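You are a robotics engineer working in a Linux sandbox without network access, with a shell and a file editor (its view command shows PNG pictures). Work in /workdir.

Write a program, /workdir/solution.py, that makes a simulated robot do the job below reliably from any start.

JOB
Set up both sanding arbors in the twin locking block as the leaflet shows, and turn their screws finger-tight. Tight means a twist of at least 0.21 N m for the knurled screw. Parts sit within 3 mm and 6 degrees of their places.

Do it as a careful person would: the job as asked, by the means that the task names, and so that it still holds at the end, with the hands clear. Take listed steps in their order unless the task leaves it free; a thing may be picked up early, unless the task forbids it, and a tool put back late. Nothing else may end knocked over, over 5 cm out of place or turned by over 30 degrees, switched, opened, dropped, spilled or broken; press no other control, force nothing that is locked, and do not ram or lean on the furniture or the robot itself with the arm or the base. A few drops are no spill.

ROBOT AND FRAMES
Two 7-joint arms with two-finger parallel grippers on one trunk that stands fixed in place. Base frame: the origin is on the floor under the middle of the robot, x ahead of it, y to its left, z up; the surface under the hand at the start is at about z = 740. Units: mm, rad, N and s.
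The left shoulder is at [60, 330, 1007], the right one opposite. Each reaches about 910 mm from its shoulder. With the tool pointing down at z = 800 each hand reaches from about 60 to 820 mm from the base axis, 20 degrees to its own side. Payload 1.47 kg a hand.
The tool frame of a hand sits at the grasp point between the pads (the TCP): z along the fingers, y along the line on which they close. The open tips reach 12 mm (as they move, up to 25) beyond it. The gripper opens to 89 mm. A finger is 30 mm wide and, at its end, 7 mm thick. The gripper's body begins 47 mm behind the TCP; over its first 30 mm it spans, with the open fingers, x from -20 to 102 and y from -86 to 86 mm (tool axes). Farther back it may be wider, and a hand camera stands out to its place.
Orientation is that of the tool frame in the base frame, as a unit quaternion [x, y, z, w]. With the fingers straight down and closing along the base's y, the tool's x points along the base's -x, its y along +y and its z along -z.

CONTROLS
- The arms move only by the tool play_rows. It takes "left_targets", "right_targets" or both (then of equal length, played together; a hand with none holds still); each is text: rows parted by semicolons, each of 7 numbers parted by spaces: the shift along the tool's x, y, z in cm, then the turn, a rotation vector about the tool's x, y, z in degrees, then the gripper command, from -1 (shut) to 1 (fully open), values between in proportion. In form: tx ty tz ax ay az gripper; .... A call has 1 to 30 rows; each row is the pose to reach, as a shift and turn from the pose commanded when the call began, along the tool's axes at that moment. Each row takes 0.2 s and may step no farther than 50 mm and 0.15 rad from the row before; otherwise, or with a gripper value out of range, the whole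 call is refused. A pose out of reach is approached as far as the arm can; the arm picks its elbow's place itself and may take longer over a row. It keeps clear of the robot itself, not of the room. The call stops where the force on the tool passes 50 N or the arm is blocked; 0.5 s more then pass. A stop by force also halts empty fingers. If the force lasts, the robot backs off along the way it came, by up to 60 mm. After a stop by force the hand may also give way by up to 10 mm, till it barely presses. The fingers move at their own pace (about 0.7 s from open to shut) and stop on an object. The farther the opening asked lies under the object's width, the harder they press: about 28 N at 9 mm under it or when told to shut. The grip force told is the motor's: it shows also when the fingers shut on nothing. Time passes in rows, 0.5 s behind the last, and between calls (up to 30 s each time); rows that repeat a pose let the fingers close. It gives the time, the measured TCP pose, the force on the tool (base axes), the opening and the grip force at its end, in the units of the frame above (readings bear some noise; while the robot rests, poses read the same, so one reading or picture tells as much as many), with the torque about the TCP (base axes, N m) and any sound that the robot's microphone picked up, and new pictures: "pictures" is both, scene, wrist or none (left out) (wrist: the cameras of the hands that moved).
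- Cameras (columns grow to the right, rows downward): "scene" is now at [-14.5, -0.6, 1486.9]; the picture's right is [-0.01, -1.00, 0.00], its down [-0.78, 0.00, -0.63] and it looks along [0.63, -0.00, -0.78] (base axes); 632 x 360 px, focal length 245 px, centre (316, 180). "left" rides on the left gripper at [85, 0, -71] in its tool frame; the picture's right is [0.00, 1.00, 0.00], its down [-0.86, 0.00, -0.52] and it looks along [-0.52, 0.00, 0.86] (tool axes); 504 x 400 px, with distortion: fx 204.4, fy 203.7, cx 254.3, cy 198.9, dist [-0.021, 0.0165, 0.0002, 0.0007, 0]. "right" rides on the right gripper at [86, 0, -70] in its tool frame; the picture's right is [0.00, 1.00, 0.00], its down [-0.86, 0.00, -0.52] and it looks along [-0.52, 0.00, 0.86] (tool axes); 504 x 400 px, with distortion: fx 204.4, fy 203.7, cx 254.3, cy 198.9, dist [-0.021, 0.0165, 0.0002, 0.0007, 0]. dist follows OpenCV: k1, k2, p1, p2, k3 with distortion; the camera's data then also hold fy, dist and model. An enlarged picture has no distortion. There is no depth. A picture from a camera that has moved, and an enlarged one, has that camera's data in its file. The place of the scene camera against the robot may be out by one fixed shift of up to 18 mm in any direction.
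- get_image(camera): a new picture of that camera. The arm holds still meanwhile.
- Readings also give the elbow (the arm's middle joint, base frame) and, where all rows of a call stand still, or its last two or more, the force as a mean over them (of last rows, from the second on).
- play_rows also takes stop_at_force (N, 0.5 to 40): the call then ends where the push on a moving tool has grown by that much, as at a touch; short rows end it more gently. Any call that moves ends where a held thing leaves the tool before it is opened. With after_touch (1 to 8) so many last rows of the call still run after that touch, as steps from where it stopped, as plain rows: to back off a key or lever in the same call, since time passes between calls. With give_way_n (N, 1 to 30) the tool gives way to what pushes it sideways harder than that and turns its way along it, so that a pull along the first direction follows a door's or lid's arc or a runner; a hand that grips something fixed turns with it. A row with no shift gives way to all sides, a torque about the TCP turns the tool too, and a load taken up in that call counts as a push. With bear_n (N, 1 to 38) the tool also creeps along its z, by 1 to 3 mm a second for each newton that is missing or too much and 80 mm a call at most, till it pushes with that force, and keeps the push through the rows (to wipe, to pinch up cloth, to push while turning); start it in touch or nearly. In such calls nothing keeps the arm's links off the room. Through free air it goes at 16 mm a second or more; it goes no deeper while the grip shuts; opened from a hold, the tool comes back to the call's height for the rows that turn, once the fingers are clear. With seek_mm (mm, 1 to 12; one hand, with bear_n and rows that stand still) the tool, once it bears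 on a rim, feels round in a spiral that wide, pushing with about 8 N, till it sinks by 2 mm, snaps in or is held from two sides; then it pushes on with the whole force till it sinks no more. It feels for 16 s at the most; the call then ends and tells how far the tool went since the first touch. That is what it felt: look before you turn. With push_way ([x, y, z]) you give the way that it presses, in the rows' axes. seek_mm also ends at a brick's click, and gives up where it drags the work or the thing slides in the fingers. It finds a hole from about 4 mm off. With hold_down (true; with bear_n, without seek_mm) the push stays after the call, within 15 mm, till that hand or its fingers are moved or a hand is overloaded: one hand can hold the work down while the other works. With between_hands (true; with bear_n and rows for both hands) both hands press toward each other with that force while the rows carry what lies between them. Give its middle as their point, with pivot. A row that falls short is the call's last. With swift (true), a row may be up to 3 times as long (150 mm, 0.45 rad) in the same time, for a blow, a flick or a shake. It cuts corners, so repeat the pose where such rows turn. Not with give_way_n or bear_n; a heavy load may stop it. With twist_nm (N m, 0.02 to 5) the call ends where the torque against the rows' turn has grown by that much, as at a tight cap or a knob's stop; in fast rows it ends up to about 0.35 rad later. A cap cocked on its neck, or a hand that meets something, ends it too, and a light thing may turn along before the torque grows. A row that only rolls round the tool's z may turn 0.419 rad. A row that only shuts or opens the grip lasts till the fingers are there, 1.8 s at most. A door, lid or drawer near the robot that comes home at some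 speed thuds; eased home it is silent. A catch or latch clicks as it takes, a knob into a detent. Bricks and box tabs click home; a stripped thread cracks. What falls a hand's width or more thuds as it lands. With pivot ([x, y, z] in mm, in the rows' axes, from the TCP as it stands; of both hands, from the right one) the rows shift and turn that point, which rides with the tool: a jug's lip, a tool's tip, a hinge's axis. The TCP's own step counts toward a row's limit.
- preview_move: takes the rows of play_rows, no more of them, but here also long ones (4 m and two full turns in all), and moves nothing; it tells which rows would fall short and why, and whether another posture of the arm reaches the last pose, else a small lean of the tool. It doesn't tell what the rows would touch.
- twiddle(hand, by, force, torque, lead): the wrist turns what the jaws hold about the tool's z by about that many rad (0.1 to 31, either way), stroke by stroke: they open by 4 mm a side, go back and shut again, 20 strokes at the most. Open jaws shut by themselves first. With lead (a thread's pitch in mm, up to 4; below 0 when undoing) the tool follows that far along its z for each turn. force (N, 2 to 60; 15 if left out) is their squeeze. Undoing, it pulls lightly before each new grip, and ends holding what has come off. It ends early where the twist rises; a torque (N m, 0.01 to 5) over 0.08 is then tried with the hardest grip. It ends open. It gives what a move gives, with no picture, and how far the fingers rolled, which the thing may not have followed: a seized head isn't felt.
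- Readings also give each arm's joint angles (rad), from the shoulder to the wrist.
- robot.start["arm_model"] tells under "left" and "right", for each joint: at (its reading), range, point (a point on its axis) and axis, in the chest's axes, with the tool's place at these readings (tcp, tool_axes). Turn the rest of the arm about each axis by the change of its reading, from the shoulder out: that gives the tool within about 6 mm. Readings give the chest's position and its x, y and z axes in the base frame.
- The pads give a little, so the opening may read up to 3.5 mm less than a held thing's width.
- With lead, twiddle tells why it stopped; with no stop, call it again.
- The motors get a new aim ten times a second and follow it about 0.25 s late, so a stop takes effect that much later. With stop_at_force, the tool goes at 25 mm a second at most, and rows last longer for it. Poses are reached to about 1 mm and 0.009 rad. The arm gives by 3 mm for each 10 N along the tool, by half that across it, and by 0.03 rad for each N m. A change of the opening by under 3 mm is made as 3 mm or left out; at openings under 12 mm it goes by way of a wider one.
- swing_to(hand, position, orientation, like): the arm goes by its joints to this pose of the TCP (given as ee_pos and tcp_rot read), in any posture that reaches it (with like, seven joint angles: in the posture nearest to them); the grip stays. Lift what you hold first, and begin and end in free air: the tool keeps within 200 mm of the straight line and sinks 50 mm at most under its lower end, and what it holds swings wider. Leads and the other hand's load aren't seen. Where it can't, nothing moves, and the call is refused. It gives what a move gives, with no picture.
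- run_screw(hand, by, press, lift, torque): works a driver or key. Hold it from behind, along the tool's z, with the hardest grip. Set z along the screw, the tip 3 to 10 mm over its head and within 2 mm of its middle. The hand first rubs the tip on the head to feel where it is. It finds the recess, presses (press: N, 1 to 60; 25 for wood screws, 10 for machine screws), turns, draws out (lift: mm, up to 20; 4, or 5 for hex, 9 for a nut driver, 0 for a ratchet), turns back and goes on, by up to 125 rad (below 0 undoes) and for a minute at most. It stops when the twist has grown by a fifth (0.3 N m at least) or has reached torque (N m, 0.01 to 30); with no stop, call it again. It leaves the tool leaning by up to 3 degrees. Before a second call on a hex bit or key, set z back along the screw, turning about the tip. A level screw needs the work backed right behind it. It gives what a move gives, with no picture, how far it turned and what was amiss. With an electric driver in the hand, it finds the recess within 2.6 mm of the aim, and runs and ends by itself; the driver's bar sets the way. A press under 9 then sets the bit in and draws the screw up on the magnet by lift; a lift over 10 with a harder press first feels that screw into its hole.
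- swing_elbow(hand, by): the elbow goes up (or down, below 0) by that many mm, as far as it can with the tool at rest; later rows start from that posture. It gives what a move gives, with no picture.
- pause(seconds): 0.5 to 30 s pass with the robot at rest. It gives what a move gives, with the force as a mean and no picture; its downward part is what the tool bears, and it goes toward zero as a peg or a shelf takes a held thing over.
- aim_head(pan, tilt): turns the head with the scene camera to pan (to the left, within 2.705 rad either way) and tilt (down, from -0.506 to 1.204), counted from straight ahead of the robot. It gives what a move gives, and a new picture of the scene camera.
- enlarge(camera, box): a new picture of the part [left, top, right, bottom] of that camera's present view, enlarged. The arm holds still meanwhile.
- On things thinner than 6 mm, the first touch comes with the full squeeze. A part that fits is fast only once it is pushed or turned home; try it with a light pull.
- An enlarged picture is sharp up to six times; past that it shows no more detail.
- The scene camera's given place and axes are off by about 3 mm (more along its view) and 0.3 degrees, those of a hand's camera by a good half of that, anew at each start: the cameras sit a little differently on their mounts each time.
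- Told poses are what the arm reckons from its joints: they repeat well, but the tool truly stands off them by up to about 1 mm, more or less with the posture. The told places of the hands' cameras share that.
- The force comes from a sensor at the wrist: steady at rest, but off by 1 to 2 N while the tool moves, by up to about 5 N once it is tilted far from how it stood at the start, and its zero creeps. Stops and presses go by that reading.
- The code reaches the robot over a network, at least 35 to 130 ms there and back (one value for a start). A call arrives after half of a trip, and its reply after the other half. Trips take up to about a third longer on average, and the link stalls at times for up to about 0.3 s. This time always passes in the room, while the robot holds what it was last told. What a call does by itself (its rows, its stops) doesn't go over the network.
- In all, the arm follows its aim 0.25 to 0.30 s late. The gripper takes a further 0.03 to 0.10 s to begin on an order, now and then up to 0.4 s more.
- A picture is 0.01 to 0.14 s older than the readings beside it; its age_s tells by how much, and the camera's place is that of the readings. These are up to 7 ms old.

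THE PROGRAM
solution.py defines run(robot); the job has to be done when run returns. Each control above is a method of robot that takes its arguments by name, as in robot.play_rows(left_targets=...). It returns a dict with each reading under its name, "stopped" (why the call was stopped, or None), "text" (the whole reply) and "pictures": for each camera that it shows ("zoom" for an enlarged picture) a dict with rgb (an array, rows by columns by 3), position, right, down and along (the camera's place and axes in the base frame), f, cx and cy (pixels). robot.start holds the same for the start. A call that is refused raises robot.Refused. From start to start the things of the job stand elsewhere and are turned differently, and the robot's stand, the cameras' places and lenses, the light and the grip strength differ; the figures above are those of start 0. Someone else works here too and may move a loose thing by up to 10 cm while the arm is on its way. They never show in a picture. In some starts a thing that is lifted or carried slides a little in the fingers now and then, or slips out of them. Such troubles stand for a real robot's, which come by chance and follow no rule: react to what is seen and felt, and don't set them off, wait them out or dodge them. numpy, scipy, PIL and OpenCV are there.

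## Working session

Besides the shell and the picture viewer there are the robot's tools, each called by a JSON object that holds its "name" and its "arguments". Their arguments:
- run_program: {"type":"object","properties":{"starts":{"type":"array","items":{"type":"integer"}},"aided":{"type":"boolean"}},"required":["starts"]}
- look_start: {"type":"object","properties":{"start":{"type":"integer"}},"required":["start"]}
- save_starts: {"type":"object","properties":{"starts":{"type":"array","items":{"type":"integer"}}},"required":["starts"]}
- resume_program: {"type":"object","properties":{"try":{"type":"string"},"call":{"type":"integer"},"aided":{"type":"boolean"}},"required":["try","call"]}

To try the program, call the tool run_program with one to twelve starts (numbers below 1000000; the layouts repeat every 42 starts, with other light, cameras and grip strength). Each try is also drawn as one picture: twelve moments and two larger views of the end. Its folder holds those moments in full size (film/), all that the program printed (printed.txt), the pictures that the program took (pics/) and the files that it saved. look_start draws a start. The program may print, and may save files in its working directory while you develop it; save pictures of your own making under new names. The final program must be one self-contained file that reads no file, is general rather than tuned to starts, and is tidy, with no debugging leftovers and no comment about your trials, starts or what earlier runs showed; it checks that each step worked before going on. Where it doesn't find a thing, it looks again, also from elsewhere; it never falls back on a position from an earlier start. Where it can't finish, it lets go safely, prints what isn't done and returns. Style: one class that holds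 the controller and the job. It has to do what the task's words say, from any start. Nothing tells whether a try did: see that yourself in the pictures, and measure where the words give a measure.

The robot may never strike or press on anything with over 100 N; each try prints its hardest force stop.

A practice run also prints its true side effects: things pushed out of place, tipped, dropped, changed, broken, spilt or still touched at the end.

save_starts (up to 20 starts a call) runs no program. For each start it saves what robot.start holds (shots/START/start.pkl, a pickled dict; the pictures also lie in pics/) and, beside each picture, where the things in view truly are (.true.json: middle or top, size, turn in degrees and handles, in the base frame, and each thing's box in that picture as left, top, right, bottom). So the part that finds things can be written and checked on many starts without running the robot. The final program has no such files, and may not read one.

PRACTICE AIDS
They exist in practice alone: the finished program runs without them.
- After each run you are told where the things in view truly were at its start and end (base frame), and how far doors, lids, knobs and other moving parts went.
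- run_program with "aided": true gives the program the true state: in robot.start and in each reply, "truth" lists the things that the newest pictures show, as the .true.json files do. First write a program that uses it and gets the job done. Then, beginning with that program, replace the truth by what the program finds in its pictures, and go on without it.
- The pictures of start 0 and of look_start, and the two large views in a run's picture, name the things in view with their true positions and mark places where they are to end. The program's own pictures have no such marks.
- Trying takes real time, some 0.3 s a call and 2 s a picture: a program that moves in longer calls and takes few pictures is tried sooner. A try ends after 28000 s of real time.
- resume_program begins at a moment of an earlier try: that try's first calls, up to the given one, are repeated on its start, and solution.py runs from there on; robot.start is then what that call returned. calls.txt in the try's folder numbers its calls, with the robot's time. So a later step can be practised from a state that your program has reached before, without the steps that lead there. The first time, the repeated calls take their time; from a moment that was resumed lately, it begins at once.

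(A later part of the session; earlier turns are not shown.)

View /tmp/ev1.png

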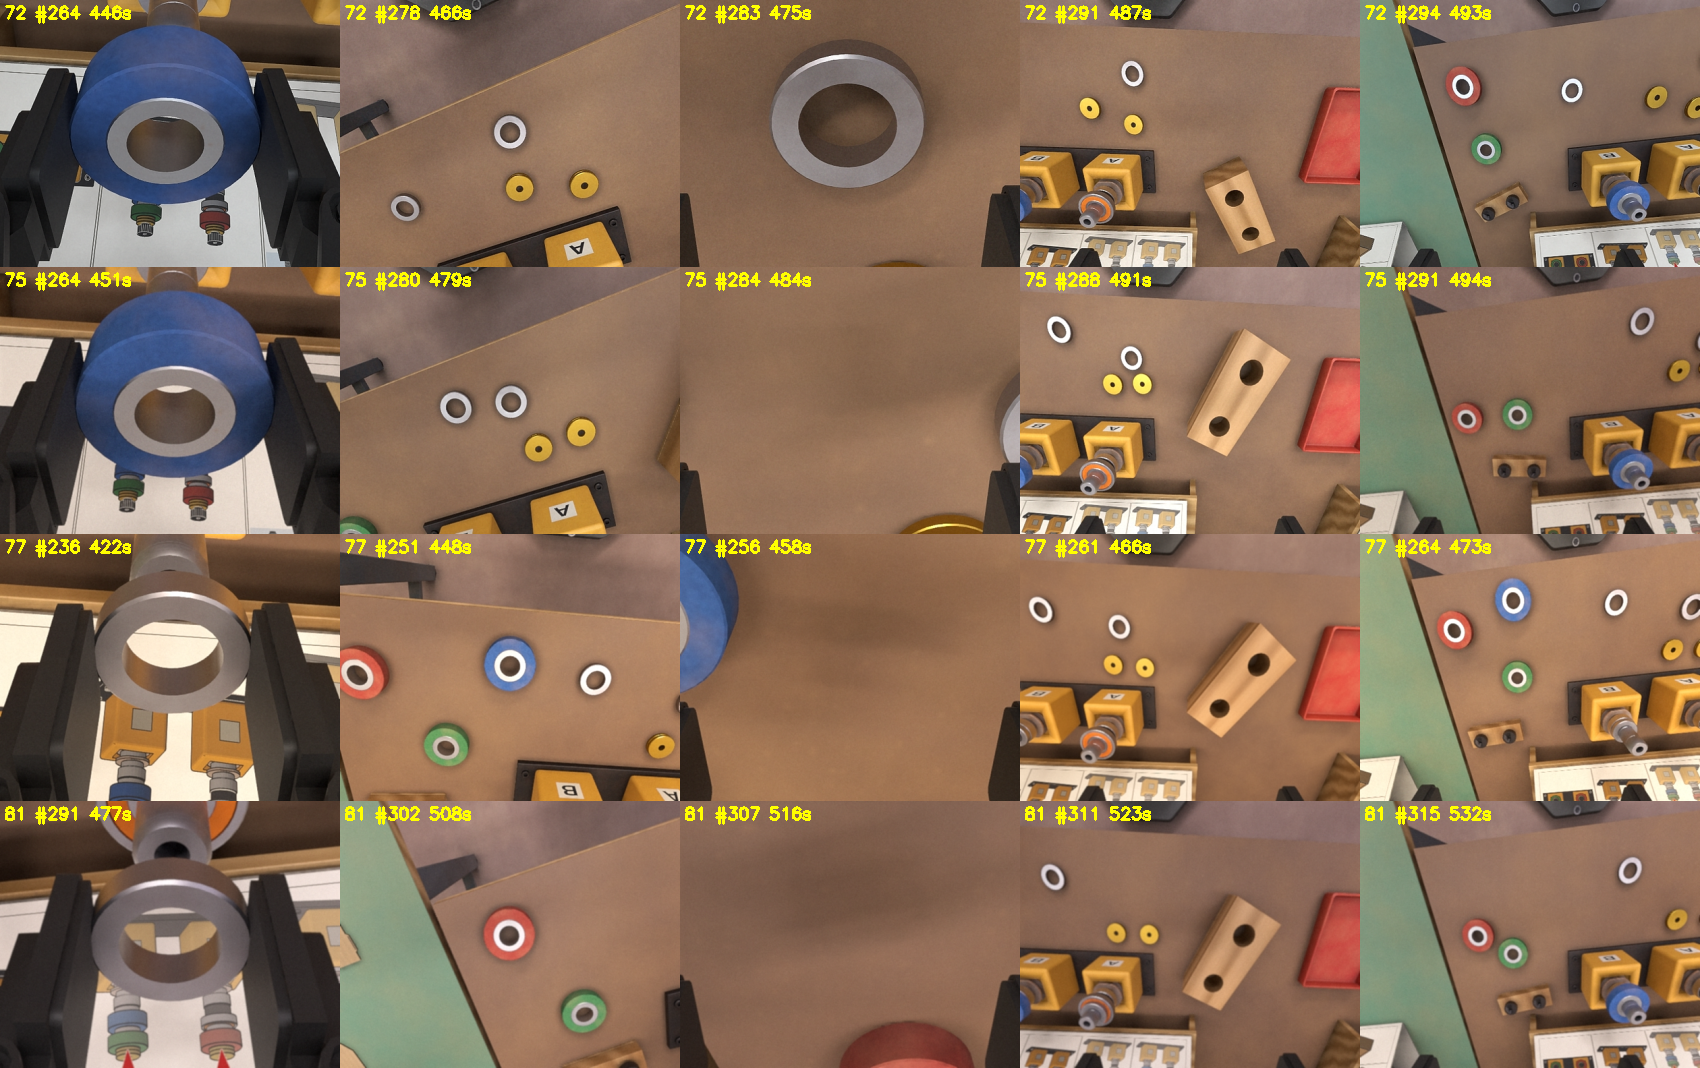

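View /tmp/ev2.png

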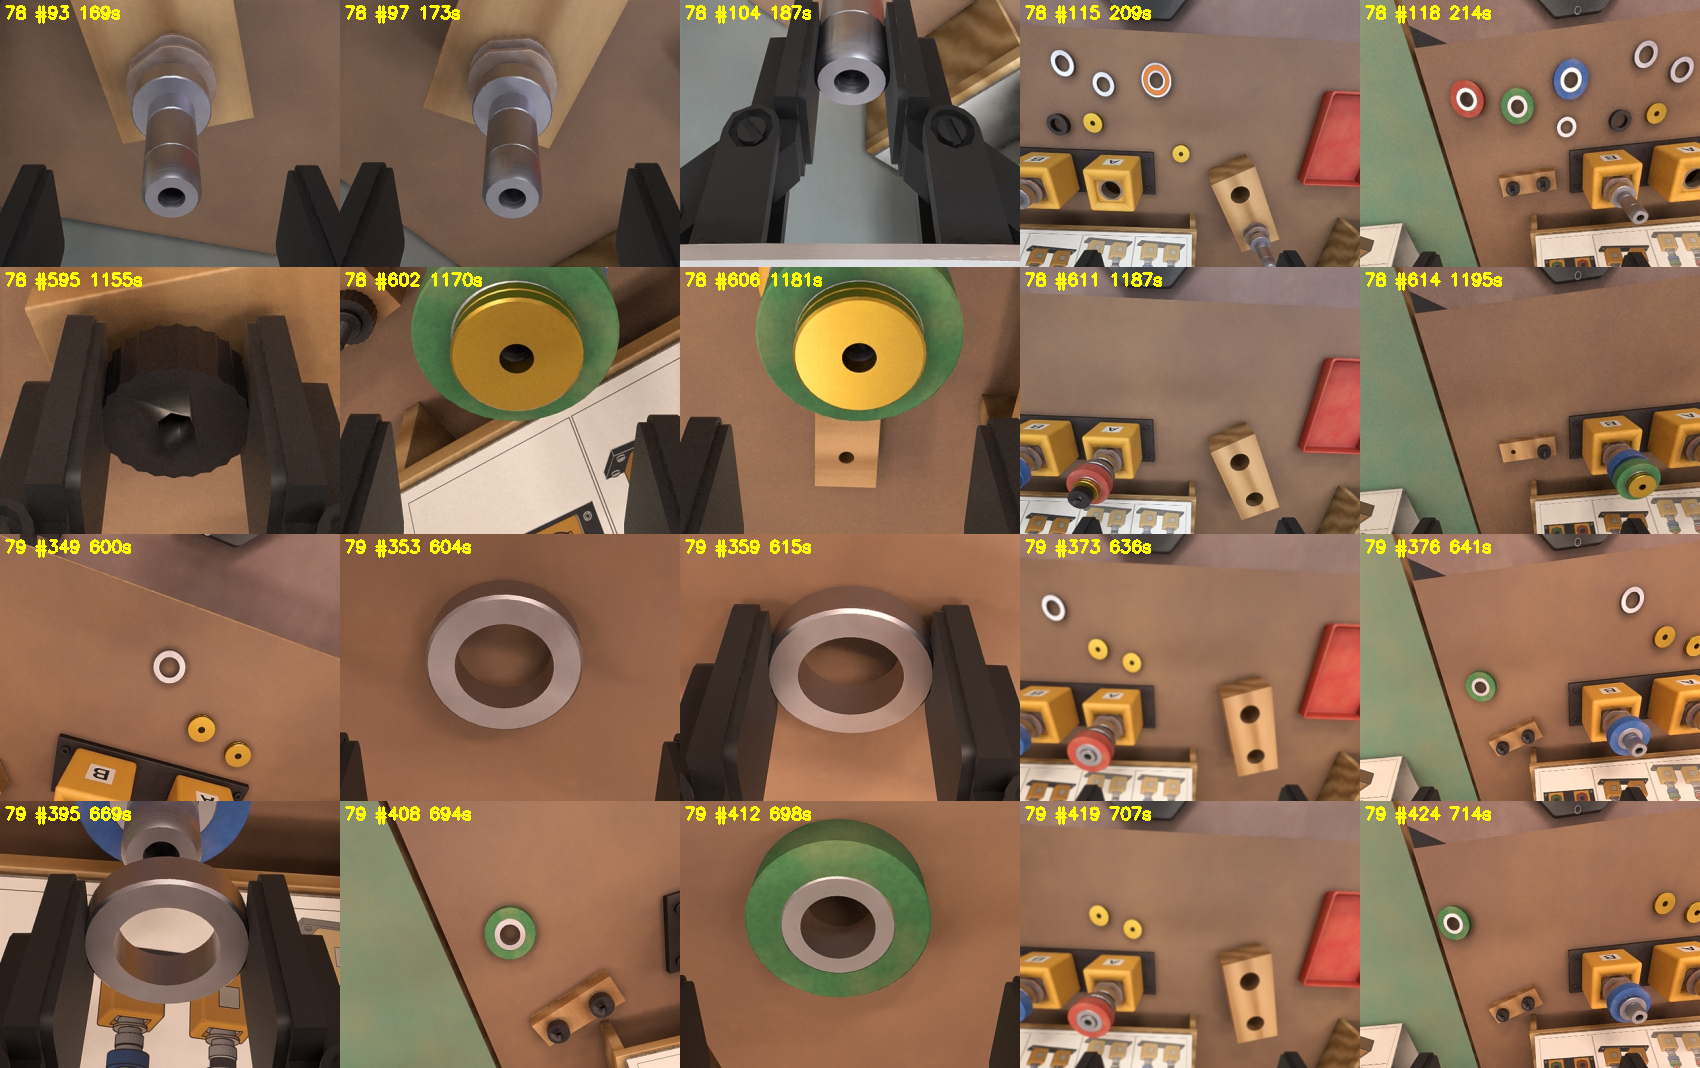

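View /tmp/ev3.png

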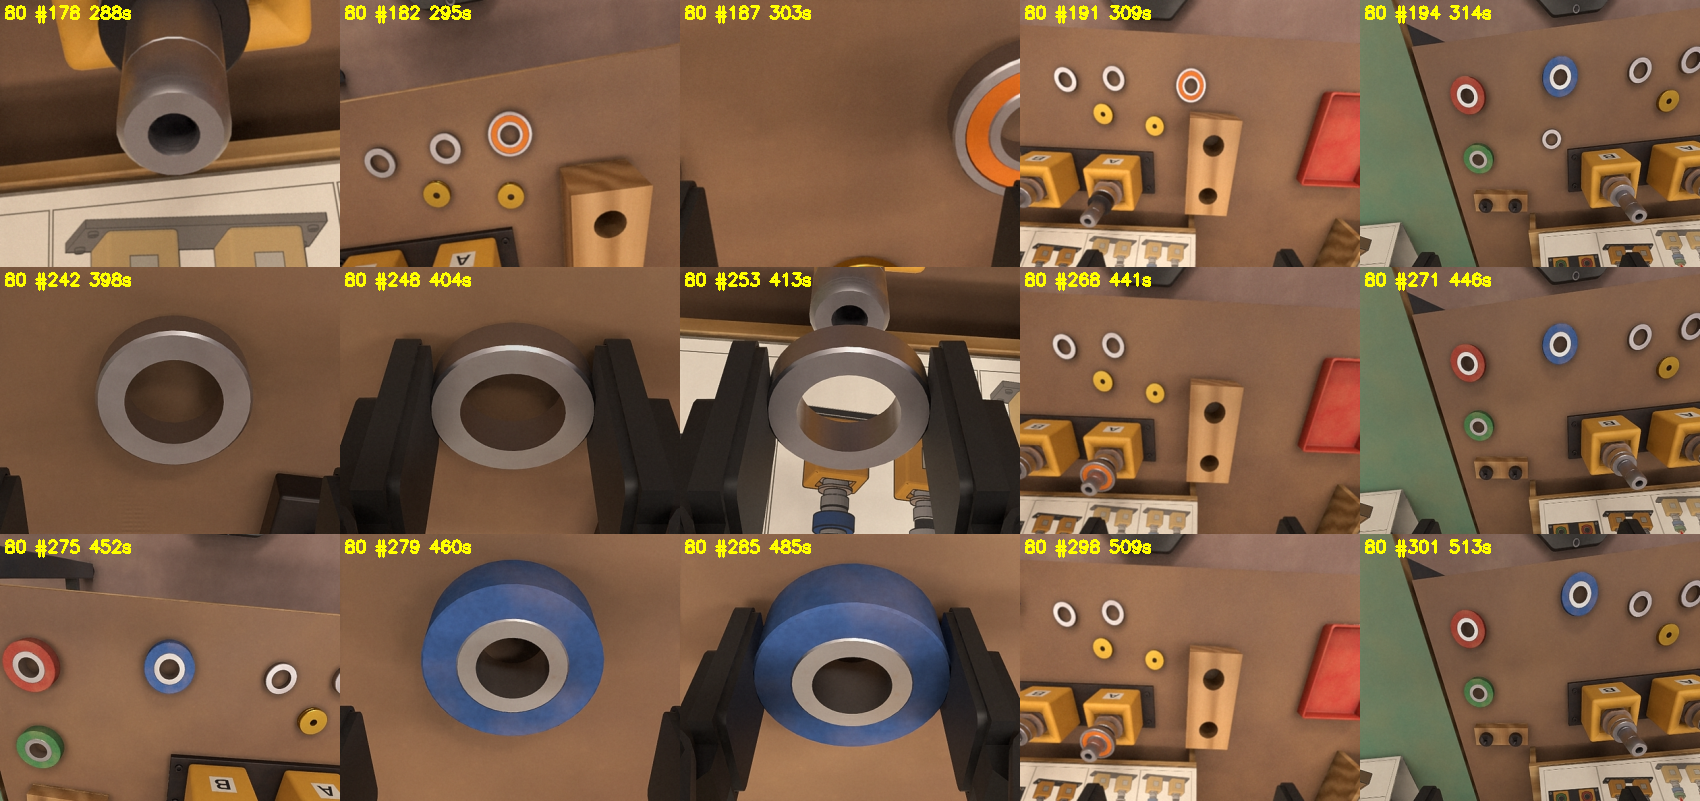

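```bash
cd /workdir; sed -n 275,298p runs/047_start80/calls.txt | paste - - - -; echo; sed -n 283,291p runs/047_start72/calls.txt | paste - - - -; echo; sed -n 359,373p runs/047_start79/calls.txt | paste - - - -; echo;  sed -n 595,603p runs/047_start78/calls.txt | paste - - - -; cp solution.py dev/final_v14.py
```

```text
275 452.4 s play_rows	276 452.5 s enlarge	277 455.8 s play_rows	278 458.8 s play_rows
279 459.7 s play_rows	280 460.5 s play_rows	281 460.6 s enlarge	282 461.7 s play_rows
283 463.4 s play_rows	284 483.6 s play_rows	285 485.2 s play_rows	286 487.2 s play_rows
287 488.0 s play_rows	288 489.3 s play_rows	289 490.1 s play_rows	290 493.7 s play_rows
291 495.5 s play_rows	292 497.1 s play_rows	293 500.6 s play_rows	294 503.9 s play_rows
295 504.7 s play_rows	296 504.8 s enlarge	297 506.7 s play_rows	298 508.7 s play_rows

283 475.3 s play_rows	284 478.2 s play_rows	285 479.1 s play_rows	286 479.2 s enlarge
287 481.3 s play_rows	288 483.4 s play_rows	289 486.4 s play_rows	290 486.5 s enlarge
291 487.4 s play_rows			

359 614.9 s play_rows	360 616.8 s play_rows	361 619.1 s play_rows	362 620.0 s play_rows
363 620.0 s enlarge	364 621.3 s play_rows	365 623.2 s play_rows	366 626.1 s play_rows
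367 626.2 s enlarge	368 627.0 s play_rows	369 630.2 s play_rows	370 631.3 s play_rows
371 632.5 s play_rows	372 635.0 s play_rows	373 635.8 s play_rows	

595 1154.7 s play_rows	596 1155.6 s play_rows	597 1158.3 s play_rows	598 1159.8 s play_rows
599 1161.4 s play_rows	600 1163.3 s play_rows	601 1165.8 s play_rows	602 1169.5 s play_rows
603 1173.2 s play_rows			
```

{"name": "run_program", "arguments": {"starts": [179,180,181,182,184,185,187,188,189,190,191,277]}}

```text
start 179: the program ran to its end; ended at 1276 s after 619 calls; force stops 0; side effects: none; picture: runs/048_start179/film.png
truly, at the start (base frame, mm): long arbor middle [487.0, 287.0, 835.0], turned -128.0 degrees; black distance ring middle [502.0, -42.0, 747.0], turned 95.0 degrees; guide bearing middle [449.0, 120.0, 746.0], turned 86.0 degrees; silver distance ring middle [500.0, -148.0, 744.0], turned 75.0 degrees; red sanding drum middle [428.0, -317.0, 750.0], turned 75.0 degrees; cup washer middle [510.0, 84.0, 745.0], turned 99.0 degrees; long arbor middle [558.0, 232.0, 835.0], turned -103.0 degrees; silver distance ring middle [432.0, 43.0, 744.0], turned 75.0 degrees; blue sanding drum middle [412.0, -170.0, 750.0], turned 92.0 degrees; silver distance ring middle [418.0, -51.0, 744.0], turned 90.0 degrees; green polishing drum middle [544.0, -302.0, 749.0], turned 112.0 degrees; cup washer middle [509.0, 18.0, 745.0], turned 76.0 degrees; knurled screw middle [640.0, -198.0, 764.0], turned 125.0 degrees; knurled screw middle [674.0, -247.0, 764.0], turned 125.0 degrees; screw stand middle [657.0, -222.0, 753.0], turned -55.0 degrees; arbor stand middle [523.0, 259.0, 780.0], turned -128.0 degrees
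truly, at the end (base frame, mm): long arbor middle [598.0, -82.0, 843.0], turned -92.0 degrees; black distance ring middle [598.0, 49.0, 877.0], turned 113.0 degrees; guide bearing middle [598.0, 49.0, 891.0], turned 93.0 degrees; silver distance ring middle [598.0, -82.0, 874.0], turned 66.0 degrees; red sanding drum middle [598.0, 49.0, 916.0], turned 86.0 degrees; cup washer middle [598.0, 49.0, 930.0], turned 85.0 degrees; long arbor middle [598.0, 49.0, 843.0], turned -92.0 degrees; silver distance ring middle [598.0, 49.0, 901.0], turned 74.0 degrees; blue sanding drum middle [598.0, -82.0, 889.0], turned 71.0 degrees; silver distance ring middle [598.0, -82.0, 903.0], turned 61.0 degrees; green polishing drum middle [598.0, -82.0, 916.0], turned 80.0 degrees; cup washer middle [598.0, -82.0, 930.0], turned 42.0 degrees; knurled screw middle [598.0, 49.0, 934.0], turned 44.0 degrees; knurled screw middle [598.0, -82.0, 934.0], turned -74.0 degrees; brown mailer left inner wall middle [348.0, -524.0, 741.0], turned to 0.0 degrees (shut 90.0, open 0.0); left sprung finger middle [537.0, 620.0, 849.0], turned to -0.0 degrees (shut 0.0, open 16.0)
truly, parts that move: left sprung finger turns from 0 (shut) to 16 (open) degrees: -0 at the start, -0 to -0 on the way, -0 at the end; brown mailer left inner wall turns from 90 (shut) to 0 (open) degrees: 0 at the start, 0 to 0 on the way, 0 at the end; brown mailer left wall top turns from 90 (shut) to 0 (open) degrees: 0 at the start, 0 to 0 on the way, 0 at the end

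start 180: the program ran to its end; ended at 1229 s after 591 calls; force stops 0; side effects: none; picture: runs/048_start180/film.png
truly, at the start (base frame, mm): long arbor middle [501.0, 264.0, 835.0], turned -77.0 degrees; black distance ring middle [497.0, -42.0, 747.0], turned 106.0 degrees; guide bearing middle [476.0, 166.0, 746.0], turned 111.0 degrees; silver distance ring middle [437.0, -102.0, 744.0], turned 78.0 degrees; red sanding drum middle [416.0, -296.0, 750.0], turned 97.0 degrees; cup washer middle [512.0, 91.0, 745.0], turned 70.0 degrees; long arbor middle [588.0, 284.0, 835.0], turned -52.0 degrees; silver distance ring middle [416.0, 63.0, 744.0], turned 78.0 degrees; blue sanding drum middle [428.0, -172.0, 750.0], turned 80.0 degrees; silver distance ring middle [439.0, -28.0, 744.0], turned 89.0 degrees; green polishing drum middle [560.0, -229.0, 749.0], turned 116.0 degrees; cup washer middle [514.0, 20.0, 745.0], turned 87.0 degrees; knurled screw middle [671.0, -286.0, 764.0], turned 127.0 degrees; knurled screw middle [707.0, -334.0, 764.0], turned 127.0 degrees; arbor leaflet middle [787.0, -17.0, 953.0], turned -90.0 degrees; arbor stand middle [545.0, 274.0, 780.0], turned -77.0 degrees
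truly, at the end (base frame, mm): long arbor middle [598.0, -82.0, 843.0], turned -92.0 degrees; black distance ring middle [598.0, 50.0, 877.0], turned 122.0 degrees; guide bearing middle [598.0, 50.0, 891.0], turned 51.0 degrees; silver distance ring middle [598.0, -82.0, 874.0], turned 100.0 degrees; red sanding drum middle [598.0, 50.0, 916.0], turned 102.0 degrees; cup washer middle [598.0, 49.0, 930.0], turned 58.0 degrees; long arbor middle [598.0, 50.0, 843.0], turned -91.0 degrees; silver distance ring middle [598.0, 50.0, 901.0], turned 78.0 degrees; blue sanding drum middle [598.0, -82.0, 889.0], turned 46.0 degrees; silver distance ring middle [598.0, -82.0, 903.0], turned 37.0 degrees; green polishing drum middle [598.0, -82.0, 916.0], turned 109.0 degrees; cup washer middle [598.0, -82.0, 930.0], turned 56.0 degrees; knurled screw middle [598.0, 50.0, 934.0], turned 96.0 degrees; knurled screw middle [598.0, -82.0, 934.0], turned 5.0 degrees; brown mailer left inner wall middle [348.0, -524.0, 741.0], turned to 0.0 degrees (shut 90.0, open 0.0); left sprung finger middle [537.0, 620.0, 849.0], turned to -0.0 degrees (shut 0.0, open 16.0)
truly, parts that move: left sprung finger turns from 0 (shut) to 16 (open) degrees: -0 at the start, -0 to -0 on the way, -0 at the end; brown mailer left inner wall turns from 90 (shut) to 0 (open) degrees: 0 at the start, 0 to 0 on the way, 0 at the end; brown mailer left wall top turns from 90 (shut) to 0 (open) degrees: 0 at the start, 0 to 0 on the way, 0 at the end; brown mailer left lid wing turns from 90 (shut) to 0 (open) degrees: 0 at the start, 0 to 0 on the way, 0 at the end

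start 181: the program ran to its end; ended at 1217 s after 582 calls; force stops 0; side effects: none; picture: runs/048_start181/film.png
truly, at the start (base frame, mm): long arbor middle [513.0, 280.0, 835.0], turned -69.0 degrees; black distance ring middle [514.0, -40.0, 747.0], turned 101.0 degrees; guide bearing middle [442.0, 106.0, 746.0], turned 66.0 degrees; silver distance ring middle [507.0, -112.0, 744.0], turned 71.0 degrees; red sanding drum middle [449.0, -289.0, 750.0], turned 75.0 degrees; cup washer middle [608.0, 152.0, 745.0], turned 101.0 degrees; long arbor middle [597.0, 313.0, 835.0], turned -44.0 degrees; silver distance ring middle [425.0, 33.0, 744.0], turned 99.0 degrees; blue sanding drum middle [422.0, -181.0, 750.0], turned 84.0 degrees; silver distance ring middle [442.0, -87.0, 744.0], turned 85.0 degrees; green polishing drum middle [612.0, -211.0, 749.0], turned 95.0 degrees; cup washer middle [490.0, 39.0, 745.0], turned 84.0 degrees; knurled screw middle [610.0, -283.0, 764.0], turned 92.0 degrees; knurled screw middle [613.0, -343.0, 764.0], turned 92.0 degrees; arbor stand middle [555.0, 297.0, 780.0], turned -69.0 degrees; screw stand middle [612.0, -313.0, 753.0], turned -88.0 degrees
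truly, at the end (base frame, mm): long arbor middle [598.0, -83.0, 843.0], turned -92.0 degrees; black distance ring middle [598.0, 49.0, 877.0], turned 139.0 degrees; guide bearing middle [598.0, 49.0, 891.0], turned 71.0 degrees; silver distance ring middle [598.0, -83.0, 874.0], turned 53.0 degrees; red sanding drum middle [598.0, 49.0, 916.0], turned 82.0 degrees; cup washer middle [598.0, 49.0, 930.0], turned -170.0 degrees; long arbor middle [598.0, 49.0, 843.0], turned -92.0 degrees; silver distance ring middle [598.0, 48.0, 901.0], turned 98.0 degrees; blue sanding drum middle [598.0, -83.0, 889.0], turned 73.0 degrees; silver distance ring middle [598.0, -83.0, 903.0], turned 60.0 degrees; green polishing drum middle [598.0, -83.0, 916.0], turned 25.0 degrees; cup washer middle [598.0, -83.0, 930.0], turned 41.0 degrees; knurled screw middle [598.0, 49.0, 934.0], turned 34.0 degrees; knurled screw middle [598.0, -83.0, 934.0], turned -28.0 degrees; brown mailer left inner wall middle [348.0, -524.0, 741.0], turned to 0.0 degrees (shut 90.0, open 0.0); left sprung finger middle [537.0, 620.0, 849.0], turned to -0.0 degrees (shut 0.0, open 16.0)
truly, parts that move: left sprung finger turns from 0 (shut) to 16 (open) degrees: -0 at the start, -0 to -0 on the way, -0 at the end; brown mailer left inner wall turns from 90 (shut) to 0 (open) degrees: 0 at the start, 0 to 0 on the way, 0 at the end; brown mailer left wall top turns from 90 (shut) to 0 (open) degrees: 0 at the start, 0 to 0 on the way, 0 at the end; brown mailer left lid wing turns from 90 (shut) to 0 (open) degrees: 0 at the start, 0 to 0 on the way, 0 at the end

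start 182: the program ran to its end; ended at 1212 s after 576 calls; force stops 0; side effects: none; picture: runs/048_start182/film.png
truly, at the start (base frame, mm): long arbor middle [506.0, 253.0, 835.0], turned -88.0 degrees; black distance ring middle [506.0, -63.0, 747.0], turned 115.0 degrees; guide bearing middle [452.0, 159.0, 746.0], turned 94.0 degrees; silver distance ring middle [471.0, -147.0, 744.0], turned 79.0 degrees; red sanding drum middle [428.0, -325.0, 750.0], turned 120.0 degrees; cup washer middle [580.0, 172.0, 745.0], turned 70.0 degrees; long arbor middle [595.0, 256.0, 835.0], turned -63.0 degrees; silver distance ring middle [439.0, 57.0, 744.0], turned 89.0 degrees; blue sanding drum middle [439.0, -233.0, 750.0], turned 67.0 degrees; silver distance ring middle [439.0, -11.0, 744.0], turned 120.0 degrees; green polishing drum middle [550.0, -212.0, 749.0], turned 99.0 degrees; cup washer middle [515.0, 18.0, 745.0], turned 101.0 degrees; knurled screw middle [683.0, -272.0, 764.0], turned 66.0 degrees; knurled screw middle [659.0, -327.0, 764.0], turned 66.0 degrees; arbor stand middle [551.0, 255.0, 780.0], turned -88.0 degrees; screw stand middle [671.0, -299.0, 753.0], turned -114.0 degrees
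truly, at the end (base frame, mm): long arbor middle [598.0, -83.0, 843.0], turned -92.0 degrees; black distance ring middle [598.0, 49.0, 877.0], turned 134.0 degrees; guide bearing middle [598.0, 49.0, 891.0], turned 48.0 degrees; silver distance ring middle [598.0, -83.0, 874.0], turned 73.0 degrees; red sanding drum middle [598.0, 49.0, 916.0], turned 137.0 degrees; cup washer middle [598.0, -83.0, 930.0], turned -75.0 degrees; long arbor middle [598.0, 49.0, 843.0], turned -92.0 degrees; silver distance ring middle [598.0, 49.0, 901.0], turned 89.0 degrees; blue sanding drum middle [598.0, -83.0, 889.0], turned 69.0 degrees; silver distance ring middle [598.0, -83.0, 903.0], turned 96.0 degrees; green polishing drum middle [598.0, -83.0, 916.0], turned 115.0 degrees; cup washer middle [598.0, 49.0, 930.0], turned 68.0 degrees; knurled screw middle [598.0, -83.0, 934.0], turned -152.0 degrees; knurled screw middle [598.0, 49.0, 934.0], turned -2.0 degrees; brown mailer left inner wall middle [348.0, -524.0, 741.0], turned to 0.0 degrees (shut 90.0, open 0.0); left sprung finger middle [537.0, 620.0, 849.0], turned to -0.0 degrees (shut 0.0, open 16.0)
truly, parts that move: left sprung finger turns from 0 (shut) to 16 (open) degrees: -0 at the start, -0 to -0 on the way, -0 at the end; brown mailer left inner wall turns from 90 (shut) to 0 (open) degrees: 0 at the start, 0 to 0 on the way, 0 at the end; brown mailer left wall top turns from 90 (shut) to 0 (open) degrees: 0 at the start, 0 to 0 on the way, 0 at the end; brown mailer left lid wing turns from 90 (shut) to 0 (open) degrees: 0 at the start, 0 to 0 on the way, 0 at the end

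start 184: the program ran to its end; ended at 1195 s after 578 calls; force stops 0; side effects: none; picture: runs/048_start184/film.png
truly, at the start (base frame, mm): long arbor middle [486.0, 271.0, 835.0], turned -107.0 degrees; black distance ring middle [503.0, -70.0, 747.0], turned 94.0 degrees; guide bearing middle [424.0, 131.0, 746.0], turned 67.0 degrees; silver distance ring middle [455.0, -131.0, 744.0], turned 91.0 degrees; red sanding drum middle [429.0, -315.0, 750.0], turned 73.0 degrees; cup washer middle [568.0, 155.0, 745.0], turned 84.0 degrees; long arbor middle [572.0, 246.0, 835.0], turned -82.0 degrees; silver distance ring middle [495.0, 123.0, 744.0], turned 97.0 degrees; blue sanding drum middle [433.0, -222.0, 750.0], turned 120.0 degrees; silver distance ring middle [413.0, 13.0, 744.0], turned 68.0 degrees; green polishing drum middle [517.0, -239.0, 749.0], turned 95.0 degrees; cup washer middle [505.0, -5.0, 745.0], turned 91.0 degrees; knurled screw middle [621.0, -283.0, 764.0], turned 125.0 degrees; knurled screw middle [656.0, -332.0, 764.0], turned 125.0 degrees; arbor stand middle [529.0, 258.0, 780.0], turned -107.0 degrees; scrap tray middle [518.0, 473.0, 755.0], turned -90.0 degrees
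truly, at the end (base frame, mm): long arbor middle [598.0, -83.0, 843.0], turned -92.0 degrees; black distance ring middle [598.0, 48.0, 877.0], turned 115.0 degrees; guide bearing middle [598.0, 48.0, 891.0], turned 74.0 degrees; silver distance ring middle [598.0, -83.0, 874.0], turned 79.0 degrees; red sanding drum middle [598.0, 49.0, 916.0], turned 88.0 degrees; cup washer middle [598.0, 49.0, 930.0], turned -6.0 degrees; long arbor middle [598.0, 49.0, 843.0], turned -91.0 degrees; silver distance ring middle [598.0, 49.0, 901.0], turned 86.0 degrees; blue sanding drum middle [598.0, -83.0, 889.0], turned 114.0 degrees; silver distance ring middle [598.0, -82.0, 903.0], turned 31.0 degrees; green polishing drum middle [598.0, -82.0, 916.0], turned 86.0 degrees; cup washer middle [598.0, -82.0, 930.0], turned 52.0 degrees; knurled screw middle [598.0, 49.0, 934.0], turned 37.0 degrees; knurled screw middle [598.0, -83.0, 934.0], turned 4.0 degrees; brown mailer left inner wall middle [348.0, -524.0, 741.0], turned to 0.0 degrees (shut 90.0, open 0.0); left sprung finger middle [537.0, 620.0, 849.0], turned to -0.0 degrees (shut 0.0, open 16.0)
truly, parts that move: left sprung finger turns from 0 (shut) to 16 (open) degrees: -0 at the start, -0 to -0 on the way, -0 at the end; brown mailer left inner wall turns from 90 (shut) to 0 (open) degrees: 0 at the start, 0 to 0 on the way, 0 at the end; brown mailer left wall top turns from 90 (shut) to 0 (open) degrees: 0 at the start, 0 to 0 on the way, 0 at the end; brown mailer left lid wing turns from 90 (shut) to 0 (open) degrees: 0 at the start, 0 to 0 on the way, 0 at the end

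start 185: the program ran to its end; ended at 1293 s after 639 calls; force stops 0; side effects: none; picture: runs/048_start185/film.png
truly, at the start (base frame, mm): long arbor middle [542.0, 257.0, 835.0], turned -89.0 degrees; black distance ring middle [504.0, -52.0, 747.0], turned 80.0 degrees; guide bearing middle [441.0, 191.0, 746.0], turned 74.0 degrees; silver distance ring middle [505.0, -189.0, 744.0], turned 86.0 degrees; red sanding drum middle [422.0, -284.0, 750.0], turned 95.0 degrees; cup washer middle [516.0, 113.0, 745.0], turned 59.0 degrees; long arbor middle [632.0, 258.0, 835.0], turned -64.0 degrees; silver distance ring middle [417.0, 38.0, 744.0], turned 91.0 degrees; blue sanding drum middle [435.0, -124.0, 750.0], turned 106.0 degrees; silver distance ring middle [514.0, -118.0, 744.0], turned 101.0 degrees; green polishing drum middle [534.0, -297.0, 749.0], turned 101.0 degrees; cup washer middle [504.0, 5.0, 745.0], turned 85.0 degrees; knurled screw middle [635.0, -265.0, 764.0], turned 126.0 degrees; knurled screw middle [671.0, -313.0, 764.0], turned 126.0 degrees; arbor stand middle [587.0, 257.0, 780.0], turned -89.0 degrees; arbor leaflet middle [787.0, -17.0, 953.0], turned -90.0 degrees
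truly, at the end (base frame, mm): long arbor middle [598.0, -83.0, 843.0], turned -92.0 degrees; black distance ring middle [598.0, 49.0, 877.0], turned 100.0 degrees; guide bearing middle [598.0, 49.0, 891.0], turned 73.0 degrees; silver distance ring middle [598.0, -83.0, 874.0], turned 84.0 degrees; red sanding drum middle [598.0, 49.0, 916.0], turned 105.0 degrees; cup washer middle [598.0, 49.0, 930.0], turned 42.0 degrees; long arbor middle [598.0, 49.0, 843.0], turned -92.0 degrees; silver distance ring middle [598.0, 49.0, 901.0], turned 94.0 degrees; blue sanding drum middle [598.0, -83.0, 889.0], turned 92.0 degrees; silver distance ring middle [598.0, -83.0, 903.0], turned 85.0 degrees; green polishing drum middle [598.0, -83.0, 916.0], turned 101.0 degrees; cup washer middle [598.0, -83.0, 930.0], turned 56.0 degrees; knurled screw middle [598.0, 49.0, 934.0], turned 45.0 degrees; knurled screw middle [598.0, -83.0, 934.0], turned 3.0 degrees; brown mailer left inner wall middle [348.0, -524.0, 741.0], turned to 0.0 degrees (shut 90.0, open 0.0); left sprung finger middle [537.0, 620.0, 849.0], turned to -0.0 degrees (shut 0.0, open 16.0)
truly, parts that move: left sprung finger turns from 0 (shut) to 16 (open) degrees: -0 at the start, -0 to -0 on the way, -0 at the end; brown mailer left inner wall turns from 90 (shut) to 0 (open) degrees: 0 at the start, 0 to 0 on the way, 0 at the end; brown mailer left wall top turns from 90 (shut) to 0 (open) degrees: 0 at the start, 0 to 0 on the way, 0 at the end

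start 187: the program ran to its end; ended at 1226 s after 599 calls; force stops 0; side effects: none; picture: runs/048_start187/film.png
truly, at the start (base frame, mm): long arbor middle [502.0, 300.0, 835.0], turned -99.0 degrees; black distance ring middle [505.0, -41.0, 747.0], turned 120.0 degrees; guide bearing middle [436.0, 148.0, 746.0], turned 79.0 degrees; silver distance ring middle [506.0, -149.0, 744.0], turned 94.0 degrees; red sanding drum middle [416.0, -292.0, 750.0], turned 92.0 degrees; cup washer middle [506.0, 79.0, 745.0], turned 96.0 degrees; long arbor middle [591.0, 286.0, 835.0], turned -74.0 degrees; silver distance ring middle [444.0, 27.0, 744.0], turned 77.0 degrees; blue sanding drum middle [432.0, -127.0, 750.0], turned 114.0 degrees; silver distance ring middle [431.0, -44.0, 744.0], turned 85.0 degrees; green polishing drum middle [527.0, -267.0, 749.0], turned 69.0 degrees; cup washer middle [514.0, 18.0, 745.0], turned 88.0 degrees; knurled screw middle [665.0, -274.0, 764.0], turned 113.0 degrees; knurled screw middle [688.0, -329.0, 764.0], turned 113.0 degrees; arbor stand middle [546.0, 293.0, 780.0], turned -99.0 degrees
truly, at the end (base frame, mm): long arbor middle [598.0, -84.0, 843.0], turned -92.0 degrees; black distance ring middle [598.0, 48.0, 877.0], turned 143.0 degrees; guide bearing middle [598.0, 48.0, 891.0], turned 71.0 degrees; silver distance ring middle [598.0, -84.0, 874.0], turned 84.0 degrees; red sanding drum middle [598.0, 48.0, 916.0], turned 101.0 degrees; cup washer middle [598.0, 48.0, 930.0], turned 84.0 degrees; long arbor middle [598.0, 48.0, 843.0], turned -92.0 degrees; silver distance ring middle [598.0, 49.0, 901.0], turned 76.0 degrees; blue sanding drum middle [598.0, -83.0, 889.0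], turned 95.0 degrees; silver distance ring middle [598.0, -84.0, 903.0], turned 49.0 degrees; green polishing drum middle [598.0, -84.0, 916.0], turned 62.0 degrees; cup washer middle [598.0, -84.0, 930.0], turned 55.0 degrees; knurled screw middle [598.0, 48.0, 934.0], turned 94.0 degrees; knurled screw middle [598.0, -84.0, 934.0], turned -13.0 degrees; brown mailer left inner wall middle [348.0, -524.0, 741.0], turned to 0.0 degrees (shut 90.0, open 0.0); left sprung finger middle [537.0, 620.0, 849.0], turned to -0.0 degrees (shut 0.0, open 16.0)
truly, parts that move: left sprung finger turns from 0 (shut) to 16 (open) degrees: -0 at the start, -0 to -0 on the way, -0 at the end; brown mailer left inner wall turns from 90 (shut) to 0 (open) degrees: 0 at the start, 0 to 0 on the way, 0 at the end; brown mailer left wall top turns from 90 (shut) to 0 (open) degrees: 0 at the start, 0 to 0 on the way, 0 at the end; brown mailer left lid wing turns from 90 (shut) to 0 (open) degrees: 0 at the start, 0 to 0 on the way, 0 at the end

start 188: the program ran to its end; ended at 300 s after 180 calls; force stops 0; side effects: none; picture: runs/048_start188/film.png
truly, at the start (base frame, mm): long arbor middle [576.0, 296.0, 835.0], turned -97.0 degrees; black distance ring middle [504.0, -77.0, 747.0], turned 118.0 degrees; guide bearing middle [529.0, 177.0, 746.0], turned 126.0 degrees; silver distance ring middle [521.0, -193.0, 744.0], turned 83.0 degrees; red sanding drum middle [432.0, -288.0, 750.0], turned 101.0 degrees; cup washer middle [499.0, 76.0, 745.0], turned 112.0 degrees; long arbor middle [666.0, 285.0, 835.0], turned -72.0 degrees; silver distance ring middle [413.0, 108.0, 744.0], turned 102.0 degrees; blue sanding drum middle [436.0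, -160.0, 750.0], turned 90.0 degrees; silver distance ring middle [437.0, -24.0, 744.0], turned 84.0 degrees; green polishing drum middle [525.0, -261.0, 749.0], turned 84.0 degrees; cup washer middle [509.0, -12.0, 745.0], turned 83.0 degrees; knurled screw middle [634.0, -197.0, 764.0], turned 79.0 degrees; knurled screw middle [622.0, -256.0, 764.0], turned 79.0 degrees; arbor stand middle [621.0, 291.0, 780.0], turned -97.0 degrees; scrap tray middle [518.0, 473.0, 755.0], turned -90.0 degrees
truly, at the end (base frame, mm): long arbor middle [598.0, -83.0, 843.0], turned -89.0 degrees; black distance ring middle [508.0, -43.0, 758.0], turned 174.0 degrees; guide bearing middle [529.0, 177.0, 746.0], turned 126.0 degrees; silver distance ring middle [521.0, -193.0, 744.0], turned 83.0 degrees; red sanding drum middle [432.0, -288.0, 750.0], turned 101.0 degrees; cup washer middle [499.0, 76.0, 745.0], turned 112.0 degrees; long arbor middle [598.0, 50.0, 843.0], turned -90.0 degrees; silver distance ring middle [413.0, 108.0, 744.0], turned 102.0 degrees; blue sanding drum middle [436.0, -160.0, 750.0], turned 90.0 degrees; silver distance ring middle [437.0, -24.0, 744.0], turned 84.0 degrees; green polishing drum middle [525.0, -261.0, 749.0], turned 84.0 degrees; cup washer middle [509.0, -12.0, 745.0], turned 83.0 degrees; knurled screw middle [634.0, -197.0, 764.0], turned 79.0 degrees; knurled screw middle [622.0, -256.0, 764.0], turned 79.0 degrees; brown mailer left inner wall middle [348.0, -524.0, 741.0], turned to 0.0 degrees (shut 90.0, open 0.0); left sprung finger middle [537.0, 620.0, 849.0], turned to -0.0 degrees (shut 0.0, open 16.0)
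truly, parts that move: left sprung finger turns from 0 (shut) to 16 (open) degrees: -0 at the start, -0 to -0 on the way, -0 at the end; brown mailer left inner wall turns from 90 (shut) to 0 (open) degrees: 0 at the start, 0 to 0 on the way, 0 at the end; brown mailer left wall top turns from 90 (shut) to 0 (open) degrees: 0 at the start, 0 to 0 on the way, 0 at the end
Stopped: no black ring is to be seen. Not done: black ring on A, bearing on A, silver ring on B, blue drum on B, silver ring on A, red drum on A, silver ring on B, green drum on B, washer on A, washer on B, screw on A, screw on B

start 189: the program ran to its end; ended at 1369 s after 631 calls; force stops 0; side effects: none; picture: runs/048_start189/film.png
truly, at the start (base frame, mm): long arbor middle [521.0, 305.0, 835.0], turned -109.0 degrees; black distance ring middle [486.0, -66.0, 747.0], turned 86.0 degrees; guide bearing middle [449.0, 145.0, 746.0], turned 85.0 degrees; silver distance ring middle [509.0, -123.0, 744.0], turned 84.0 degrees; red sanding drum middle [416.0, -335.0, 750.0], turned 88.0 degrees; cup washer middle [541.0, 156.0, 745.0], turned 128.0 degrees; long arbor middle [606.0, 276.0, 835.0], turned -84.0 degrees; silver distance ring middle [446.0, 42.0, 744.0], turned 74.0 degrees; blue sanding drum middle [426.0, -184.0, 750.0], turned 82.0 degrees; silver distance ring middle [413.0, -43.0, 744.0], turned 98.0 degrees; green polishing drum middle [520.0, -224.0, 749.0], turned 59.0 degrees; cup washer middle [507.0, 29.0, 745.0], turned 99.0 degrees; knurled screw middle [623.0, -233.0, 764.0], turned 100.0 degrees; knurled screw middle [634.0, -292.0, 764.0], turned 100.0 degrees; screw stand middle [628.0, -263.0, 753.0], turned -80.0 degrees;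 arbor stand middle [563.0, 291.0, 780.0], turned -109.0 degrees
truly, at the end (base frame, mm): long arbor middle [598.0, -83.0, 843.0], turned -92.0 degrees; black distance ring middle [598.0, 49.0, 877.0], turned 75.0 degrees; guide bearing middle [598.0, 49.0, 891.0], turned 78.0 degrees; silver distance ring middle [598.0, -83.0, 874.0], turned 68.0 degrees; red sanding drum middle [598.0, 49.0, 916.0], turned 105.0 degrees; cup washer middle [598.0, 49.0, 930.0], turned 34.0 degrees; long arbor middle [598.0, 49.0, 843.0], turned -91.0 degrees; silver distance ring middle [598.0, 49.0, 901.0], turned 78.0 degrees; blue sanding drum middle [598.0, -83.0, 889.0], turned 180.0 degrees; silver distance ring middle [598.0, -83.0, 903.0], turned 71.0 degrees; green polishing drum middle [598.0, -83.0, 916.0], turned 56.0 degrees; cup washer middle [598.0, -83.0, 930.0], turned 80.0 degrees; knurled screw middle [598.0, 49.0, 934.0], turned 28.0 degrees; knurled screw middle [598.0, -83.0, 934.0], turned -22.0 degrees; brown mailer left inner wall middle [348.0, -524.0, 741.0], turned to 0.0 degrees (shut 90.0, open 0.0); left sprung finger middle [537.0, 620.0, 849.0], turned to -0.0 degrees (shut 0.0, open 16.0)
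truly, parts that move: left sprung finger turns from 0 (shut) to 16 (open) degrees: -0 at the start, -0 to -0 on the way, -0 at the end; brown mailer left inner wall turns from 90 (shut) to 0 (open) degrees: 0 at the start, 0 to 0 on the way, 0 at the end; brown mailer left wall top turns from 90 (shut) to 0 (open) degrees: 0 at the start, 0 to 0 on the way, 0 at the end

start 190: the program ran to its end; ended at 1183 s after 597 calls; force stops 0; side effects: none; picture: runs/048_start190/film.png
truly, at the start (base frame, mm): long arbor middle [563.0, 260.0, 835.0], turned -73.0 degrees; black distance ring middle [514.0, -87.0, 747.0], turned 93.0 degrees; guide bearing middle [461.0, 201.0, 746.0], turned 72.0 degrees; silver distance ring middle [446.0, -117.0, 744.0], turned 80.0 degrees; red sanding drum middle [453.0, -318.0, 750.0], turned 87.0 degrees; cup washer middle [475.0, 126.0, 745.0], turned 64.0 degrees; long arbor middle [649.0, 286.0, 835.0], turned -48.0 degrees; silver distance ring middle [504.0, -9.0, 744.0], turned 100.0 degrees; blue sanding drum middle [425.0, -206.0, 750.0], turned 100.0 degrees; silver distance ring middle [412.0, 23.0, 744.0], turned 100.0 degrees; green polishing drum middle [541.0, -319.0, 749.0], turned 89.0 degrees; cup washer middle [485.0, 50.0, 745.0], turned 93.0 degrees; knurled screw middle [612.0, -200.0, 764.0], turned 92.0 degrees; knurled screw middle [613.0, -260.0, 764.0], turned 92.0 degrees; arbor stand middle [606.0, 273.0, 780.0], turned -73.0 degrees; screw stand middle [612.0, -230.0, 753.0], turned -88.0 degrees
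truly, at the end (base frame, mm): long arbor middle [598.0, -83.0, 843.0], turned -92.0 degrees; black distance ring middle [598.0, 49.0, 877.0], turned 101.0 degrees; guide bearing middle [598.0, 49.0, 891.0], turned 69.0 degrees; silver distance ring middle [598.0, -83.0, 874.0], turned 67.0 degrees; red sanding drum middle [598.0, 48.0, 916.0], turned 98.0 degrees; cup washer middle [598.0, 48.0, 930.0], turned 40.0 degrees; long arbor middle [598.0, 49.0, 843.0], turned -92.0 degrees; silver distance ring middle [598.0, -83.0, 903.0], turned 70.0 degrees; blue sanding drum middle [598.0, -84.0, 889.0], turned 93.0 degrees; silver distance ring middle [598.0, 48.0, 901.0], turned 100.0 degrees; green polishing drum middle [598.0, -84.0, 916.0], turned 90.0 degrees; cup washer middle [598.0, -83.0, 930.0], turned 50.0 degrees; knurled screw middle [598.0, 49.0, 934.0], turned 20.0 degrees; knurled screw middle [598.0, -83.0, 934.0], turned -40.0 degrees; brown mailer left inner wall middle [348.0, -524.0, 741.0], turned to 0.0 degrees (shut 90.0, open 0.0); left sprung finger middle [537.0, 620.0, 849.0], turned to -0.0 degrees (shut 0.0, open 16.0)
truly, parts that move: left sprung finger turns from 0 (shut) to 16 (open) degrees: -0 at the start, -0 to -0 on the way, -0 at the end; brown mailer left inner wall turns from 90 (shut) to 0 (open) degrees: 0 at the start, 0 to 0 on the way, 0 at the end; brown mailer left wall top turns from 90 (shut) to 0 (open) degrees: 0 at the start, 0 to 0 on the way, 0 at the end

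start 191: the program ran to its end; ended at 1229 s after 577 calls; force stops 0; side effects: none; picture: runs/048_start191/film.png
truly, at the start (base frame, mm): long arbor middle [470.0, 224.0, 835.0], turned -69.0 degrees; black distance ring middle [500.0, -43.0, 747.0], turned 109.0 degrees; guide bearing middle [433.0, 126.0, 746.0], turned 105.0 degrees; silver distance ring middle [509.0, -114.0, 744.0], turned 83.0 degrees; red sanding drum middle [423.0, -338.0, 750.0], turned 93.0 degrees; cup washer middle [509.0, 89.0, 745.0], turned 104.0 degrees; long arbor middle [554.0, 257.0, 835.0], turned -44.0 degrees; silver distance ring middle [411.0, 25.0, 744.0], turned 109.0 degrees; blue sanding drum middle [438.0, -158.0, 750.0], turned 83.0 degrees; silver distance ring middle [429.0, -45.0, 744.0], turned 60.0 degrees; green polishing drum middle [549.0, -233.0, 749.0], turned 63.0 degrees; cup washer middle [505.0, 32.0, 745.0], turned 87.0 degrees; knurled screw middle [655.0, -232.0, 764.0], turned 101.0 degrees; knurled screw middle [667.0, -291.0, 764.0], turned 101.0 degrees; arbor stand middle [512.0, 241.0, 780.0], turned -69.0 degrees; arbor leaflet middle [787.0, -17.0, 953.0], turned -90.0 degrees
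truly, at the end (base frame, mm): long arbor middle [598.0, -84.0, 843.0], turned -92.0 degrees; black distance ring middle [598.0, 48.0, 877.0], turned 112.0 degrees; guide bearing middle [598.0, 48.0, 891.0], turned 73.0 degrees; silver distance ring middle [598.0, -84.0, 874.0], turned 69.0 degrees; red sanding drum middle [598.0, 48.0, 916.0], turned 108.0 degrees; cup washer middle [598.0, 48.0, 930.0], turned 92.0 degrees; long arbor middle [598.0, 48.0, 843.0], turned -92.0 degrees; silver distance ring middle [598.0, 48.0, 901.0], turned 110.0 degrees; blue sanding drum middle [598.0, -84.0, 889.0], turned 69.0 degrees; silver distance ring middle [598.0, -84.0, 903.0], turned 33.0 degrees; green polishing drum middle [598.0, -84.0, 916.0], turned 57.0 degrees; cup washer middle [598.0, -84.0, 930.0], turned 58.0 degrees; knurled screw middle [598.0, 48.0, 934.0], turned -3.0 degrees; knurled screw middle [598.0, -84.0, 934.0], turned 20.0 degrees; brown mailer left inner wall middle [348.0, -524.0, 741.0], turned to 0.0 degrees (shut 90.0, open 0.0); left sprung finger middle [537.0, 620.0, 849.0], turned to -0.0 degrees (shut 0.0, open 16.0)
truly, parts that move: left sprung finger turns from 0 (shut) to 16 (open) degrees: -0 at the start, -0 to -0 on the way, -0 at the end; brown mailer left inner wall turns from 90 (shut) to 0 (open) degrees: 0 at the start, 0 to 0 on the way, 0 at the end; brown mailer left wall top turns from 90 (shut) to 0 (open) degrees: 0 at the start, 0 to 0 on the way, 0 at the end

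start 277: the program ran to its end; ended at 1338 s after 692 calls; force stops 0; side effects: none; picture: runs/048_start277/film.png
truly, at the start (base frame, mm): long arbor middle [662.0, 178.0, 835.0], turned -83.0 degrees; black distance ring middle [599.0, -185.0, 747.0], turned 103.0 degrees; guide bearing middle [653.0, 85.0, 746.0], turned 75.0 degrees; silver distance ring middle [602.0, -291.0, 744.0], turned 93.0 degrees; red sanding drum middle [538.0, -416.0, 750.0], turned 89.0 degrees; cup washer middle [584.0, 18.0, 745.0], turned 92.0 degrees; long arbor middle [752.0, 189.0, 835.0], turned -58.0 degrees; silver distance ring middle [547.0, -81.0, 744.0], turned 87.0 degrees; blue sanding drum middle [533.0, -258.0, 750.0], turned 98.0 degrees; silver distance ring middle [533.0, -157.0, 744.0], turned 96.0 degrees; green polishing drum middle [676.0, -366.0, 749.0], turned 78.0 degrees; cup washer middle [610.0, -62.0, 745.0], turned 101.0 degrees; knurled screw middle [757.0, -304.0, 764.0], turned 94.0 degrees; knurled screw middle [761.0, -364.0, 764.0], turned 94.0 degrees
truly, at the end (base frame, mm): long arbor middle [698.0, -182.0, 843.0], turned -92.0 degrees; black distance ring middle [698.0, -51.0, 877.0], turned 105.0 degrees; guide bearing middle [699.0, -51.0, 891.0], turned 77.0 degrees; silver distance ring middle [698.0, -182.0, 874.0], turned 94.0 degrees; red sanding drum middle [698.0, -50.0, 916.0], turned -55.0 degrees; cup washer middle [698.0, -50.0, 930.0], turned 76.0 degrees; long arbor middle [699.0, -51.0, 843.0], turned -92.0 degrees; silver distance ring middle [699.0, -50.0, 901.0], turned -92.0 degrees; blue sanding drum middle [698.0, -182.0, 889.0], turned 91.0 degrees; silver distance ring middle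 [698.0, -182.0, 903.0], turned 75.0 degrees; green polishing drum middle [698.0, -182.0, 916.0], turned 79.0 degrees; cup washer middle [698.0, -182.0, 930.0], turned 69.0 degrees; knurled screw middle [699.0, -51.0, 934.0], turned 5.0 degrees; knurled screw middle [698.0, -182.0, 934.0], turned -107.0 degrees; left sprung finger middle [637.0, 520.0, 849.0], turned to -0.0 degrees (shut 0.0, open 16.0); right sprung finger middle [637.0, 570.0, 849.0], turned to -0.0 degrees (shut 0.0, open 16.0)
truly, parts that move: left sprung finger turns from 0 (shut) to 16 (open) degrees: -0 at the start, -0 to -0 on the way, -0 at the end; right sprung finger turns from 0 (shut) to 16 (open) degrees: -0 at the start, -0 to -0 on the way, -0 at the end; brown mailer left inner wall turns from 90 (shut) to 0 (open) degrees: 0 at the start, 0 to 0 on the way, 0 at the end
```

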